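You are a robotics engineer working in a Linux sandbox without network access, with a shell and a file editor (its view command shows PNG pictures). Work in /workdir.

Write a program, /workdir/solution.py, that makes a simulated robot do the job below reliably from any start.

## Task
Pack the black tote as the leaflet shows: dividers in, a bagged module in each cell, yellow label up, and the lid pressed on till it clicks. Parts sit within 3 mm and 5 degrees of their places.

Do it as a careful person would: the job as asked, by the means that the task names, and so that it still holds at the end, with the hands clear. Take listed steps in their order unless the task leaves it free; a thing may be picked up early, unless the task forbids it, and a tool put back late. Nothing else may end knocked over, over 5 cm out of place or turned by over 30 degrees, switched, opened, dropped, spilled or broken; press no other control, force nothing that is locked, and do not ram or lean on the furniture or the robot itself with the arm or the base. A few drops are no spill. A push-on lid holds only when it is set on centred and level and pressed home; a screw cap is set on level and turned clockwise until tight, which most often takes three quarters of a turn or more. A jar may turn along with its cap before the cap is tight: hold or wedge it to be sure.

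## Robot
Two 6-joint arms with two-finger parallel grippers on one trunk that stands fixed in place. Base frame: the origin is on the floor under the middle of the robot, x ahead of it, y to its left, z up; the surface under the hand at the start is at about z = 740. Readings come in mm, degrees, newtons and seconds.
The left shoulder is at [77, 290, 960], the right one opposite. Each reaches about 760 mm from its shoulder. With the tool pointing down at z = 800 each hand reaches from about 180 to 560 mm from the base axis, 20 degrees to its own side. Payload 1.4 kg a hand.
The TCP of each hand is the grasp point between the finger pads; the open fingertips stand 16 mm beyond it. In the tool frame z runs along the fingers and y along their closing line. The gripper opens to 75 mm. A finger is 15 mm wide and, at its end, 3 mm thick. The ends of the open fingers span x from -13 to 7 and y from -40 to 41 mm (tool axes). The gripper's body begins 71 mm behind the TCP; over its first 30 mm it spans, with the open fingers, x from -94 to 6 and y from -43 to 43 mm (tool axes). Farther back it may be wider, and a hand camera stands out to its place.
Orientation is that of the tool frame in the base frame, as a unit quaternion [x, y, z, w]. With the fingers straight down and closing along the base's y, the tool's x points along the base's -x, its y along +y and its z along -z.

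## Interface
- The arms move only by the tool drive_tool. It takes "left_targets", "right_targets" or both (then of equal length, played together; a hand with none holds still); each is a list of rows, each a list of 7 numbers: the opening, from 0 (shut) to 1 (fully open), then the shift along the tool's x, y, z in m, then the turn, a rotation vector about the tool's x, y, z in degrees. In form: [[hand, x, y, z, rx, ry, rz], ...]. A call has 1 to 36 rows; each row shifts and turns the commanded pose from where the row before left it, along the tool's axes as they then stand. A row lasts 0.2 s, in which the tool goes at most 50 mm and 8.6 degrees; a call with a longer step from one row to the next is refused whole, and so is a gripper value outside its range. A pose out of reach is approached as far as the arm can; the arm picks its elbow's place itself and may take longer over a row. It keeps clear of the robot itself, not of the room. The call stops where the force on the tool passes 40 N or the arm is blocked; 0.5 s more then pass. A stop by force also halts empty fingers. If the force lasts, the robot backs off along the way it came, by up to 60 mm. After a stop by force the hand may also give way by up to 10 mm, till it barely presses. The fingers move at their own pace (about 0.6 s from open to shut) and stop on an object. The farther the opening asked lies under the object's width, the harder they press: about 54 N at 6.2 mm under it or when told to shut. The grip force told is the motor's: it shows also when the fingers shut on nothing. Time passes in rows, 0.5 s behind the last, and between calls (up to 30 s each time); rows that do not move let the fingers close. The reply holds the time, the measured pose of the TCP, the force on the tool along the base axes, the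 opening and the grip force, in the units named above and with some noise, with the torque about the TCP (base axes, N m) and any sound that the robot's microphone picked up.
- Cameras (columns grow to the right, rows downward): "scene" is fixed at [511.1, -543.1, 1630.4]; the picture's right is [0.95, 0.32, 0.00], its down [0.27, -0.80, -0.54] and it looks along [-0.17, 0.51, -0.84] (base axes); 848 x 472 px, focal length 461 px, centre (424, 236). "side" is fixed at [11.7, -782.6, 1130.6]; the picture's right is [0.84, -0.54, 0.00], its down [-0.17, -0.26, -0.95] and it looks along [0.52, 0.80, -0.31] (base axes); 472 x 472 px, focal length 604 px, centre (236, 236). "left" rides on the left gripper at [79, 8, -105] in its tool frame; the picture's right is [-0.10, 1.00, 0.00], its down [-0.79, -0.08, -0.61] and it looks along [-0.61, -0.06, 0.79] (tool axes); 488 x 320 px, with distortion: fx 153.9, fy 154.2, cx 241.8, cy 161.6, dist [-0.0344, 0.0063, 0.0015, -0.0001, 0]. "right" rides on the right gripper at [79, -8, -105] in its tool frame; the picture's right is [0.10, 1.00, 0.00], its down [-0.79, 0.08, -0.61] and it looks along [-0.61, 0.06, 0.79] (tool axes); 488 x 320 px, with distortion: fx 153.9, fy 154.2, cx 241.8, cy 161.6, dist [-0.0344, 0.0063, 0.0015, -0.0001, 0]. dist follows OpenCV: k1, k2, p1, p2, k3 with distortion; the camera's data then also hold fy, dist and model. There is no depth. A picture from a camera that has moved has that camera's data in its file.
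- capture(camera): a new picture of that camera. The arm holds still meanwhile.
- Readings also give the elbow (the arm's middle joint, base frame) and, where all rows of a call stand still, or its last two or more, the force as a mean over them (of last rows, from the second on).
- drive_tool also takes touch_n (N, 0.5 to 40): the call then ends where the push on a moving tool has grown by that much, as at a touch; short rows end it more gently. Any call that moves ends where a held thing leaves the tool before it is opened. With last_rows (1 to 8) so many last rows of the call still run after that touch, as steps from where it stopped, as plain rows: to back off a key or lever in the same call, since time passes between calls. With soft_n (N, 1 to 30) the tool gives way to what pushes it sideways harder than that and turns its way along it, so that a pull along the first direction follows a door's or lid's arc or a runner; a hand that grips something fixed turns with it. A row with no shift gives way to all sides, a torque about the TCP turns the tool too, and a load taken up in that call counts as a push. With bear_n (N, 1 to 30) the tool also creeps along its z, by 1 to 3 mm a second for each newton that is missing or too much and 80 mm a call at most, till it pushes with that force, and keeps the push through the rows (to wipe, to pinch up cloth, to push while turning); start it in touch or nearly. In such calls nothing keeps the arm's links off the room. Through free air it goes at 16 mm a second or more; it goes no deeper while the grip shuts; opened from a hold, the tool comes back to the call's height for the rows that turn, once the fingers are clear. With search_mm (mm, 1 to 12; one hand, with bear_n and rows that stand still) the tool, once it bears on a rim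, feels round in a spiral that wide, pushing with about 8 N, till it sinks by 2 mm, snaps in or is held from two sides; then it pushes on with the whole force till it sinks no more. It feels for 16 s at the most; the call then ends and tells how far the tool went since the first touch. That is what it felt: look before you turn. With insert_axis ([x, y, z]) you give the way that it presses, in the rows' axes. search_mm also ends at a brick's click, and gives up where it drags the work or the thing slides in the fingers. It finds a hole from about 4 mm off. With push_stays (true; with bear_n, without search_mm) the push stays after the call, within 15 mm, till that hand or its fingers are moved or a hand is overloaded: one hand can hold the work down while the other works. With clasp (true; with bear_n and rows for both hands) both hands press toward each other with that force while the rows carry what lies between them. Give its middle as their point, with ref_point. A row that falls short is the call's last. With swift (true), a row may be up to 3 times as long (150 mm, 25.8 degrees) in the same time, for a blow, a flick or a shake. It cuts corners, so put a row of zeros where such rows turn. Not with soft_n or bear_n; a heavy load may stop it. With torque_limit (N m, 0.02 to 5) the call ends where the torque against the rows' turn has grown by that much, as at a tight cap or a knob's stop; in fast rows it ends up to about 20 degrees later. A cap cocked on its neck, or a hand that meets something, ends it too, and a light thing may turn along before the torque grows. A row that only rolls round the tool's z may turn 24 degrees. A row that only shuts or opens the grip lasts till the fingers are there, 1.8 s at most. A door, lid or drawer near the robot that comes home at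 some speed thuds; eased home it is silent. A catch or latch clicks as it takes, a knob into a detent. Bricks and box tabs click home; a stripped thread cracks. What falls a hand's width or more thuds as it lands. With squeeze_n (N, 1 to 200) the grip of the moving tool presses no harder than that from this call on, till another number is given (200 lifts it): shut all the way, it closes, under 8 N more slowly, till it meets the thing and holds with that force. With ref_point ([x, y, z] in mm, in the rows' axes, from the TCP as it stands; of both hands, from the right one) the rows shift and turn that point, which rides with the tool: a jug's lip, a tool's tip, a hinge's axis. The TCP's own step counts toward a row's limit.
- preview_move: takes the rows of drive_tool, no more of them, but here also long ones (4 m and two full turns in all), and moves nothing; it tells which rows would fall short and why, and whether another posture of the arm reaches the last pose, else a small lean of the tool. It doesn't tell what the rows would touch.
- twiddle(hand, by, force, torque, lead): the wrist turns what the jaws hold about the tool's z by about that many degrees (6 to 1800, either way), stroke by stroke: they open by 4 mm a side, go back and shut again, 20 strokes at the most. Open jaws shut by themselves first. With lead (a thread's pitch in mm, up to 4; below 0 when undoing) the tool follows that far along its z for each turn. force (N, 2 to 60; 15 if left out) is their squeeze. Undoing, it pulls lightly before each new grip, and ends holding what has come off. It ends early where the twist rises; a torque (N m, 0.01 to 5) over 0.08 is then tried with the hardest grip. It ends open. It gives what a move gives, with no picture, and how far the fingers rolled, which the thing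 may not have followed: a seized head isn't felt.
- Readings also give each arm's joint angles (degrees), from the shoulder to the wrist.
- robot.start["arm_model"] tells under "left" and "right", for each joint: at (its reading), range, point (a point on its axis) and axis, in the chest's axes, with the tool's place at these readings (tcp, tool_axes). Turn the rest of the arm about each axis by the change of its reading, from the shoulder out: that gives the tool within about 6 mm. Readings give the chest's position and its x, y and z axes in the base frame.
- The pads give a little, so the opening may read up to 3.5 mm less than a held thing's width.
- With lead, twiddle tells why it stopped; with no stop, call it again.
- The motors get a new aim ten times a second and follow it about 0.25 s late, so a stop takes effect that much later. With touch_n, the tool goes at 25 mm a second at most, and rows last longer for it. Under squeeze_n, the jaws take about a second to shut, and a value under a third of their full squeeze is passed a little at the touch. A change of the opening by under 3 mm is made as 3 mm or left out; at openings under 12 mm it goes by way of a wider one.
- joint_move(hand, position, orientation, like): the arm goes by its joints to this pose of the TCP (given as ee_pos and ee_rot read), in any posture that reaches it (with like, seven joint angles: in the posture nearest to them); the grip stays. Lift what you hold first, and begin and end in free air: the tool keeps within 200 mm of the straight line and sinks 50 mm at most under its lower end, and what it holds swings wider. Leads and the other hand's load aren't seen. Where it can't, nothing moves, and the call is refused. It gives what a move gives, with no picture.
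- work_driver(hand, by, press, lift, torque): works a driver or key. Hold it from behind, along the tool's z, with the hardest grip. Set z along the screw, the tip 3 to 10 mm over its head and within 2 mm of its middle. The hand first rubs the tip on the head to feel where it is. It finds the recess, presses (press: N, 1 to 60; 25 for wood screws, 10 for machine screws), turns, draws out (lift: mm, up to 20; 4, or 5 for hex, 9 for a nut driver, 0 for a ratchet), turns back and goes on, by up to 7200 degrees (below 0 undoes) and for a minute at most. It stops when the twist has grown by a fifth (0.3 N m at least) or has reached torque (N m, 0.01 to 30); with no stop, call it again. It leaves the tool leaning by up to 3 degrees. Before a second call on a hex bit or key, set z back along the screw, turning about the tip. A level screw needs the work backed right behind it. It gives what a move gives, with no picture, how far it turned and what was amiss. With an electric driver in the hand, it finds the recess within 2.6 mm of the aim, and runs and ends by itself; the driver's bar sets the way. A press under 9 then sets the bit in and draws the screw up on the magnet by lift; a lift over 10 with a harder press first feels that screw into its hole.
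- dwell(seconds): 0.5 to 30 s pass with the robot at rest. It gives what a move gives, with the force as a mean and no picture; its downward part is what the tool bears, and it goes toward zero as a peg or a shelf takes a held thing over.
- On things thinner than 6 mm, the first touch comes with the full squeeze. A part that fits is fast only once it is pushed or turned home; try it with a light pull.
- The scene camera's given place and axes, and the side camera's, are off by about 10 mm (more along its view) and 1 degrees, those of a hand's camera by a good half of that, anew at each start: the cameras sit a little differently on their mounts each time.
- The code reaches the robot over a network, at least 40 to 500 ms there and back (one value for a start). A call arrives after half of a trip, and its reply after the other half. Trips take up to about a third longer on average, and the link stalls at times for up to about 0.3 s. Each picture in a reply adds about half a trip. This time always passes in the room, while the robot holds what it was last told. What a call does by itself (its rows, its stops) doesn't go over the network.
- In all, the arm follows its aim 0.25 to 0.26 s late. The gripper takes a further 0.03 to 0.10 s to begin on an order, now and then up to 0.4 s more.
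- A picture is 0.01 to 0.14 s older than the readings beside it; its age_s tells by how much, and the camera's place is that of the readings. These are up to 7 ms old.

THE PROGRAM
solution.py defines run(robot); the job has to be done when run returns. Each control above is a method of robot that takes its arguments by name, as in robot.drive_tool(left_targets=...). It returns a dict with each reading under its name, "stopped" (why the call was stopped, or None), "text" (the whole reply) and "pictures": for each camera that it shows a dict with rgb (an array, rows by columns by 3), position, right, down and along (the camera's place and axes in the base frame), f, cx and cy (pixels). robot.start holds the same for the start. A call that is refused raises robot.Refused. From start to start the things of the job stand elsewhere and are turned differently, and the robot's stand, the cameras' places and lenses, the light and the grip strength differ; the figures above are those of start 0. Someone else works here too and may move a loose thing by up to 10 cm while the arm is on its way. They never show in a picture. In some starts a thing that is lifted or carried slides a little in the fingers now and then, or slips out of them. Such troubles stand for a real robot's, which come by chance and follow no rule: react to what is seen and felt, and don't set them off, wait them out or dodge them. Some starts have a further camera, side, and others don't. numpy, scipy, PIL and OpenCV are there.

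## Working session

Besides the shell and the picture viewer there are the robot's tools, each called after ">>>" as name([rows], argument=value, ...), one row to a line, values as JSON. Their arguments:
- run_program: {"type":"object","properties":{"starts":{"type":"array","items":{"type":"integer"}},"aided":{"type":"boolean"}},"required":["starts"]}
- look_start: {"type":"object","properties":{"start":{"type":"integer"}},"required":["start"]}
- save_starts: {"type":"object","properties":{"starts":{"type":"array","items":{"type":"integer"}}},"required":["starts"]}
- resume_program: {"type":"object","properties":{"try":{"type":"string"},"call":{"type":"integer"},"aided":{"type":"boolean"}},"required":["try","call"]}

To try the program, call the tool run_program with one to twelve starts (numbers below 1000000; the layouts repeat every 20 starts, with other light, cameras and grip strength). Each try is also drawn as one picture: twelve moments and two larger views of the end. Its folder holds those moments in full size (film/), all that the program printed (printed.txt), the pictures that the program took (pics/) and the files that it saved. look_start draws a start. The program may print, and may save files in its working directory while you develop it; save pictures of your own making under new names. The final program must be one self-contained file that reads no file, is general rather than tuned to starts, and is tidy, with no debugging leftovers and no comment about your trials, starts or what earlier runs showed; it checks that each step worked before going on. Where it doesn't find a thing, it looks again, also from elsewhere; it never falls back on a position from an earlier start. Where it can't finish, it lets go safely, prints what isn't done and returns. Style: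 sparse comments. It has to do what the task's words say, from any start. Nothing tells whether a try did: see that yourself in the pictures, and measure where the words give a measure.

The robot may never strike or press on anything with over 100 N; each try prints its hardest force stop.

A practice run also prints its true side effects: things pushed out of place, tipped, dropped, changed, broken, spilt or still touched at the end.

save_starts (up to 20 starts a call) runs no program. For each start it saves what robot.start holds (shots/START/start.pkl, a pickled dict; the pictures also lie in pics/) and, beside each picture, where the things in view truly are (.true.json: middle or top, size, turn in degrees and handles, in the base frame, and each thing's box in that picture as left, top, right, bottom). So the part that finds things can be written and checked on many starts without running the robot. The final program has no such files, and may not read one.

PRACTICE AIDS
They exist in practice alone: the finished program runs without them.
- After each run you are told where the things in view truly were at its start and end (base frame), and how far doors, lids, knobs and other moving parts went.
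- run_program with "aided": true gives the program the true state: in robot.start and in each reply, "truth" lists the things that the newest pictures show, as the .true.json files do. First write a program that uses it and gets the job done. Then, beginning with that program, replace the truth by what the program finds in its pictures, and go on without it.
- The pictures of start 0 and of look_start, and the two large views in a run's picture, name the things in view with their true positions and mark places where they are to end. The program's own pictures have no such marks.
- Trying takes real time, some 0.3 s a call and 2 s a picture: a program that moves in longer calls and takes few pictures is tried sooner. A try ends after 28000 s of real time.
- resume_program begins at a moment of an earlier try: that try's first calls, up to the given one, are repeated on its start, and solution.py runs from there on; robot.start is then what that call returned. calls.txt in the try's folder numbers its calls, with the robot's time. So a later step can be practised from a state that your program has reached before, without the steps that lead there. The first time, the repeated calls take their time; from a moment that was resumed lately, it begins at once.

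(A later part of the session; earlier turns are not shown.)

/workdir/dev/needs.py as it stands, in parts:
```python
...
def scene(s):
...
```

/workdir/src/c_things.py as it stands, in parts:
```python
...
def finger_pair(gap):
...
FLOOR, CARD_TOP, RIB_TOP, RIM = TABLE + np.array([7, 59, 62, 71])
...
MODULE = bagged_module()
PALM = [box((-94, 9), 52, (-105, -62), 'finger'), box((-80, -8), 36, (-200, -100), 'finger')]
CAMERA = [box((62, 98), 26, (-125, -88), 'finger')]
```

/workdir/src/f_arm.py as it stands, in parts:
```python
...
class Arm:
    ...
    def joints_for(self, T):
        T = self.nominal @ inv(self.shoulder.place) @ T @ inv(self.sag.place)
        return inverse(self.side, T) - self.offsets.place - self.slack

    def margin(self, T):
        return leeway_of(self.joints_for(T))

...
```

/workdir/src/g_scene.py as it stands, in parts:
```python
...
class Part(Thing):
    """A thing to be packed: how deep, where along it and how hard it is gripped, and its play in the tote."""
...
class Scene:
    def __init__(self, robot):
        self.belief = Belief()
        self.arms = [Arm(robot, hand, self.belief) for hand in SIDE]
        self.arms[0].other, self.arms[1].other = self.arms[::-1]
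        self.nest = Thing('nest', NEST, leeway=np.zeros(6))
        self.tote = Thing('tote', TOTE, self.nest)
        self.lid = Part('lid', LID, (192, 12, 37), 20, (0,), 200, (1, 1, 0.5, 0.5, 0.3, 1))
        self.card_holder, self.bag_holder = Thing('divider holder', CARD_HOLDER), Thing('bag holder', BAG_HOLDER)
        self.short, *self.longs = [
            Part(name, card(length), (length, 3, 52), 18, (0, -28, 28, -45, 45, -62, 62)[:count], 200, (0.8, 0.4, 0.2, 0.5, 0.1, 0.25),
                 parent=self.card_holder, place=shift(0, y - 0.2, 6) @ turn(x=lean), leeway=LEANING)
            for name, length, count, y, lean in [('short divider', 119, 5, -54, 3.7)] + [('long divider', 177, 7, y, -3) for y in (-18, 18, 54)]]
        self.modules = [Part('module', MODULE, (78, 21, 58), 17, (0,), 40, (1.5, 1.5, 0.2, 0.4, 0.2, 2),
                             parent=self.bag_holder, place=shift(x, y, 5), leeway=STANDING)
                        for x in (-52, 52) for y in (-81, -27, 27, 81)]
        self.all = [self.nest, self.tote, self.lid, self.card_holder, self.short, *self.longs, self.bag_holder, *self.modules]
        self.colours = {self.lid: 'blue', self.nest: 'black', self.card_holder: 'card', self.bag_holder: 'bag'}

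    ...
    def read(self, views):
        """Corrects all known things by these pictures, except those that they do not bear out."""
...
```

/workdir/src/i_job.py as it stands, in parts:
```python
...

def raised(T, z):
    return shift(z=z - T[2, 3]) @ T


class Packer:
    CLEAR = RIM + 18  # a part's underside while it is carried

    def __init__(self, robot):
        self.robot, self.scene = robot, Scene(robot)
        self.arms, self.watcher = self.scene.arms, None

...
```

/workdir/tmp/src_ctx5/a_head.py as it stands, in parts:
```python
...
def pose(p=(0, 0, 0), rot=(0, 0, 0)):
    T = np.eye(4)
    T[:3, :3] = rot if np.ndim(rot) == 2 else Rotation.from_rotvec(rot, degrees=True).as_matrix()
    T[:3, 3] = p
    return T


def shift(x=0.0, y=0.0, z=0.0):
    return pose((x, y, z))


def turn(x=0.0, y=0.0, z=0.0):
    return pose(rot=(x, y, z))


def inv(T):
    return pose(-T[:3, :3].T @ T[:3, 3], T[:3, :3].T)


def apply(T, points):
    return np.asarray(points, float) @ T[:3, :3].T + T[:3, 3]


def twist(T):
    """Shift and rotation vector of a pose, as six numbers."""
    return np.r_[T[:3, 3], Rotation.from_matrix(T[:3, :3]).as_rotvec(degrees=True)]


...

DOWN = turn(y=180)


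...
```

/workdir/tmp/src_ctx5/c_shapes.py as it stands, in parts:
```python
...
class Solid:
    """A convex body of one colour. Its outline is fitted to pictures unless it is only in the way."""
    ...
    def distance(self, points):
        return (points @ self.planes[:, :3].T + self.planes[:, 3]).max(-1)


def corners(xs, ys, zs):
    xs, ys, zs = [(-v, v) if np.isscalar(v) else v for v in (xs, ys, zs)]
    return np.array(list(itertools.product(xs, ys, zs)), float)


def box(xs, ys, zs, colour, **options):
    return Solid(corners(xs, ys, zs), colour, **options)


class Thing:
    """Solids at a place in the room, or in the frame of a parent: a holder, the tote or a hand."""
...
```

```bash
cd /workdir && grep -n "plan\|LID\|press" runs/016_start104/log.txt | tail -32; grep -h "^p[0-9]* plan" runs/016_*/log.txt | awk '{print $3,$(NF-2),$NF}' | sed 's/[(),]/ /g' | awk '{print $1,$2,$3,$4}' | sort | uniq -c | sort -k2,2 -k1,1nr | head -50
```

```text
10:p4 plan short divider left pitch,offset,lean,tilt (20,0,0.00,0.00)
46:p14 plan long divider left pitch,offset,lean,tilt (28,-28,0.00,0.00)
76:p24 plan long divider left pitch,offset,lean,tilt (20,-28,0.00,0.00)
106:p34 plan long divider left pitch,offset,lean,tilt (10,-28,0.00,0.00)
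138:p44 plan module left pitch,offset,lean,tilt (43,0,0.00,0.00)
176:p54 plan module right pitch,offset,lean,tilt (28,0,0.00,0.00)
211:p64 plan module right pitch,offset,lean,tilt (20,0,0.00,0.00)
246:p74 plan module right pitch,offset,lean,tilt (10,0,0.00,0.00)
285:p84 plan module right pitch,offset,lean,tilt (28,0,0.00,0.00)
314:p94 plan module right pitch,offset,lean,tilt (10,0,0.00,0.00)
341:p104 plan module right pitch,offset,lean,tilt (10,0,0.00,0.00)
372:p114 plan module right pitch,offset,lean,tilt (10,0,0.00,0.00)
406:p124 plan lid right pitch,offset,lean,tilt (10,0,0.00,0.00)
431:p132 press False [-0.3 -1.6 4.9 0.0 0.6 0.0] [-3.3 -1.7 2.9]
432:p132 press False [-0.7 -1.8 3.7 -0.2 1.0 0.0] [6.9 4.3 6.4]
433:p132 press False [-1.0 -2.2 1.5 -0.3 1.1 0.0] [3.6 3.0 8.5]
434:p132 press False [-0.7 -2.5 1.5 -0.6 0.9 -0.0] [6.1 4.2 8.7]
435:p132 press False [-0.8 -2.3 0.6 -0.5 1.0 -0.0] [-0.3 0.6 9.6]
436:p132 press False [-0.1 -1.9 0.3 -0.6 0.9 0.1] [2.0 1.5 13.8]
437:p132 press False [0.1 -2.1 0.2 -1.1 0.5 -0.0] [1.5 2.3 14.0]
438:p132 press False [0.1 -2.1 -0.1 -1.1 0.6 0.0] [-0.3 0.2 14.7]
439:p132 press False [0.6 -1.9 -0.7 -1.1 0.6 -0.1] [-1.3 0.0 18.0]
440:p132 press False [1.1 -1.8 -1.0 -1.1 0.4 -0.0] [1.7 1.7 19.1]
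441:p132 press False [0.7 -2.3 -1.5 -1.3 0.3 -0.1] [-2.3 -1.1 19.9]
442:p132 press False [0.8 -2.4 -1.8 -1.3 0.3 -0.1] [-0.7 0.1 22.0]
443:p132 press False [1.1 -2.4 -2.0 -1.3 0.3 -0.1] [-1.9 -1.1 23.7]
444:p132 press False [1.4 -2.5 -2.4 -1.6 0.2 -0.2] [-0.9 -0.4 26.0]
445:p132 press False [1.3 -2.2 -2.8 -1.4 0.2 -0.2] [-5.8 -5.3 26.1]
447:p134 LID False (236,250) [0.4 -0.7 3.2 0.1 1.8 0.5]
      4 lid right 10 0
      2 lid left 10 0
      2 lid left 20 0
     10 long left 10 -28
      6 long left 20 -28
      3 long left -20 28
      3 long left 28 -28
      2 long left 0 45
      2 long left 10 28
      2 long right 20 -28
      1 long left 0 28
      1 long left 10 -45
      1 long left 10 45
      1 long left 35 -62
      1 long left 50 -28
      1 long right -20 28
      1 long right 10 -28
     26 module right 10 0
     11 module right 20 0
      7 module right 28 0
      6 module right 35 0
      5 module right 0 0
      4 module left 28 0
      4 module right 43 0
      2 module left 35 0
      2 module left 43 0
      1 module left -20 0
      1 module left 10 0
      1 module left 50 0
      1 module right -10 0
      1 module right 50 0
      6 short left 20 0
      2 short left 10 0
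      2 short right 20 0
      1 short left 28 0
      1 short right 10 0
```

```bash
cd /workdir && cp src/i_job.py tmp/i_job_old.py && cat > src/h_planning.py <<'E'


# ---------------------------------------------------------------- grips and routes

LEANS = np.array(sorted(np.arange(-40, 40.1, 0.25), key=abs))
TILTS = np.array([turn(x=angle) for angle in LEANS])
FLIPS = (np.eye(4), turn(z=180))
PITCHES = (-40, -30, -20, -10, 0, 10, 20, 28, 35, 43, 50, 58, 66, 74)
RELAY = 16  # the cost of a hand-over; a degree of lean at the seat costs 4


class Grip:
    """The tool's pose in a part's frame, and the width between the fingers."""

    def __init__(self, pose, width, cost=0.0):
        self.pose, self.width, self.cost = pose, width, cost
        self.opening = min(width + 21, 75)


def grips(part):
    """Ways to hold a part: by its faces from any edge or, for when it lies flat, by its edges from a face."""
    length, thickness, height = part.size
    sides = [(np.eye(4), height, part.depth, thickness, part.offsets, PITCHES, 0)]
    if part.colour != 'blue':
        few, depths = (-20, 0, 20, 35, 50), {min(part.depth, thickness - 0.4), 8 if thickness < 8 else 12}
        sides += [(turn(y=180), height, part.depth, thickness, part.offsets, few, 1)]
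        sides += [(turn(y=angle), length, part.depth, thickness, (0, -12, 12), few, 1) for angle in (90, -90)]
        sides += [(turn(x=angle), thickness, depth, height, part.offsets, few, 4 - 0.2 * depth) for angle in (90, -90) for depth in depths]
    for side, extent, depth, width, offsets, pitches, cost in sides:
        for flip, offset, pitch in itertools.product(FLIPS, offsets, pitches):
            tool = turn(y=-pitch) @ DOWN
            tip = apply(tool, [(6.7, 0, 16), (-3.2, 0, 16)])[:, 2].min()
            T = part.middle @ side @ flip @ shift(offset, 0, extent / 2 - depth - tip) @ tool
            yield Grip(T, width, cost + 3 * abs(offset) / length + 0.0015 * (pitch - 10) ** 2)


def leaned(arm, place, grasp, pivot=0.0, margin=1.5):
    """The tool's pose for a part at this place, and the least lean about the part's length that brings it in reach."""
    for tilts in TILTS[:1], TILTS:
        poses = place @ shift(z=pivot) @ tilts @ shift(z=-pivot) @ grasp
        room = np.minimum(arm.margin(poses), margin)
        if room.max() == margin:
            return poses[room.argmax()], abs(LEANS[room.argmax()])
    return poses[room.argmax()], np.inf


def hand_solids(gap):
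    return finger_pair(gap) + CAMERA + PALM


@functools.lru_cache(64)
def hand_points(gap, spacing=3):
    solids = finger_pair(gap) + CAMERA + [box((-94, 6), 50, (-101, -68), '')]
    return np.vstack([np.linspace(a, b, int(np.linalg.norm(b - a) / spacing) + 2) for solid in solids for a, b in solid.ends])


def clearance(points, things):
    gaps = [100]
    for thing in things:
        local = apply(inv(thing.T), points)
        gaps += [solid.distance(local).min() for solid in thing.solids if solid.opaque]
    return min(gaps)


def room(scene, T, gap, but=None):
    """How far a hand at this pose is from the table, the things on it, the leaflet behind the tote and the rack beside it."""
    standing = [thing for thing in scene.known if thing is not but and not isinstance(thing.parent, Arm)]
    return clearance(apply(T, hand_points(gap)), [Thing(solids=SURROUNDINGS, place=shift(*scene.nest.T[:3, 3])), *standing])


def meeting(giver, given, taken):
    """A pose of a part in the air at which two hands can hold it with these grips, each from its own side."""
    for one, other in (given, taken), (taken, given):
        points = apply(other.pose, hand_points(other.opening, 8))
        if clearance(points, [Thing(solids=hand_solids(one.opening), place=one.pose)]) < 8:
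            return None
    score = np.zeros(len(MEETINGS))
    for arm, grip in (giver, given), (giver.other, taken):
        poses = MEETINGS @ grip.pose
        outward = (poses @ [0, 0, -200, 1])[:, 1] * arm.side
        score += np.minimum(arm.margin(poses) - 20, 0) + 0.3 * np.minimum(outward - 120, 0) + 3 * np.minimum(-poses[:, 2, 2] - 0.5, 0)
    return MEETINGS[score.argmax()] if score.max() > -15 else None


MEETINGS = np.array([shift(x, 0, 930) @ pose(rot=rot) for x in (290, 360) for rot in Rotation.random(3000, random_state=0).as_matrix()])


class Planner:
    """Finds the hands and grips that take one of some like parts to a seat with the least lean, touching nothing."""

    def __init__(self, scene, parts, seat, lowest, watcher):
        self.scene, self.parts, self.lowest, self.watcher = scene, parts, lowest, watcher
        self.goal, self.holder = scene.tote.T @ seat, parts[0].parent if isinstance(parts[0].parent, Arm) else None
        self.holds = list(itertools.product(scene.arms, grips(parts[0])))
        self.pickable, self.placeable, self.meeting = map(functools.cache, (self.pickable, self.placeable, self.meeting))

    def starts(self):
        """For each hand and grip that reaches a part: the cost, and the part."""
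        if self.holder:
            return {(self.holder, Grip(inv(self.parts[0].place), self.holder.width)): [(0, self.parts[0])]}
        found = collections.defaultdict(list)
        for (arm, grip), part in itertools.product(self.holds, self.parts):
            if (part.T @ grip.pose)[2, 2] < -0.25 and abs((part.T @ grip.pose)[2, 1]) < 0.75:
                T, lean = leaned(arm, shift(z=10) @ part.T, grip.pose, part.height / 2, 3)
                cost = grip.cost + lean * (6 if part.parent is self.scene.card_holder else 1) + 0.3 * (arm is self.watcher)
                cost += 0.5 * (T[1, 3] * arm.side < 0) + 0.2 * (T[1, 0] * arm.side < 0) + 0.001 * np.hypot(*(T - self.goal)[:2, 3])
                if cost < 60:
                    found[arm, grip].append((cost, part))
        return found

    def ends(self, holds):
        """For each hand and grip that reaches the seat: the cost, and which way round the part goes."""
        found, entry = collections.defaultdict(list), raised(self.goal, max(RIB_TOP, self.goal[2, 3]))
        for (arm, grip), k in itertools.product(holds, range(2)):
            if grip.pose[2, 2] < -0.1 and grip.width == self.parts[0].thickness:
                T, lean = leaned(arm, entry @ FLIPS[k], grip.pose, 0, 1 if arm is self.holder else 3)
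                if lean < 15:
                    found[arm, grip].append((4 * lean + 0.15 * max(0, 45 - arm.joints_for(T)[2]), k))
        return found

    def pickable(self, arm, grip, part):
        T = leaned(arm, part.T, grip.pose, part.height / 2)[0]
        least = 2 if part.thickness > 8 or grip.width < 8 else -2
        return arm is self.holder or all(room(self.scene, T @ shift(z=-back), grip.opening, part) > least for back in (0, 20))

    def placeable(self, arm, grip, k):
        T = leaned(arm, raised(self.goal, self.lowest) @ FLIPS[k], grip.pose, 20)[0]
        return room(self.scene, T, grip.width + 5, self.parts[0]) > (-4 if arm is self.holder else 1)

    def meeting(self, giver, given, taken):
        return meeting(giver, given, taken)

    def route(self):
        """The part, the hands and grips that it passes through, and the half turn it needs at the seat; or None."""
        starts = self.starts()
        ends = self.ends(dict.fromkeys([*self.holds, *starts]))
        routes = []
        for hold in starts.keys() & ends.keys():
            for (first, part), (last, k) in itertools.product(starts[hold], ends[hold]):
                swing = abs(twist(inv(part.T) @ self.goal @ FLIPS[k])[5])
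                routes.append((first + last + 0.03 * max(swing - 100, 0), part, [hold], k))
        best = self.first_sound(routes)
        if best and best[0] < RELAY or self.parts[0] is self.scene.lid:
            return best and best[1:]
        starts = {hold: min((option for option in options if self.pickable(*hold, option[1])), key=cheapest, default=None)
                  for hold, options in starts.items()}
        ends = {hold: min((option for option in options if self.placeable(*hold, option[1])), default=None) for hold, options in ends.items()}
        starts, ends = [[(hold, *option) for hold, option in table.items() if option] for table in (starts, ends)]
        between = [grip for arm, grip in self.holds if arm.side > 0 and grip.pose[2, 2] > -0.4 and grip.cost < 1.7]
        routes = [best] if best else []
        for (start, first, part), (end, last, k) in itertools.product(starts, ends):
            cost = first + last + end[1].cost + RELAY
            if start[0] is not end[0]:
                routes.append((cost, part, [start, end], k))
            elif cost < min(cheapest(start) for start in [(first,)]) + RELAY + 8:
                routes += [(cost + RELAY + grip.cost, part, [start, (start[0].other, grip), end], k) for grip in between]
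        best = self.first_sound(routes)
        return best and best[1:]

    def first_sound(self, routes):
        for route in sorted(routes, key=cheapest):
            _, part, holds, k = route
            if (self.pickable(*holds[0], part) and self.placeable(*holds[-1], k)
                    and all(self.meeting(*one, other[1]) is not None for one, other in zip(holds, holds[1:]))):
                return route
        return None
E
python3 - <<'E'
import re
p='/workdir/src/a_head.py'; s=open(p).read()
s=s.replace('''DOWN = turn(y=180)
''','''def raised(T, z):
    return shift(z=z - T[2, 3]) @ T


def cheapest(option):
    return option[0]


DOWN = turn(y=180)
''')
open(p,'w').write(s)
p='/workdir/src/c_things.py'; s=open(p).read()
s+='''SURROUNDINGS = [box(900, 900, (-100, 0), ''), box(500, (-700, -510), (0, 900), ''),
                Solid(np.vstack([corners((110, 400), 330, (0,)), corners((205, 400), 330, (265,))]), '')]
'''
open(p,'w').write(s)
p='/workdir/src/g_scene.py'; s=open(p).read()
s=s.replace("Part('module', MODULE, (78, 21, 58), 17, (0,), 40","Part('module', MODULE, (78, 21, 58), 17, (0, -13, 13, -25, 25), 40")
open(p,'w').write(s)
E
tail -c 300 src/a_head.py
```

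```text
 raised(T, z):
    return shift(z=z - T[2, 3]) @ T


def cheapest(option):
    return option[0]


DOWN = turn(y=180)



def camera_pose(picture):
    axes = np.array([picture['right'], picture['down'], picture['along']]).T
    return pose(picture['position'], Rotation.from_matrix(axes).as_matrix())
```

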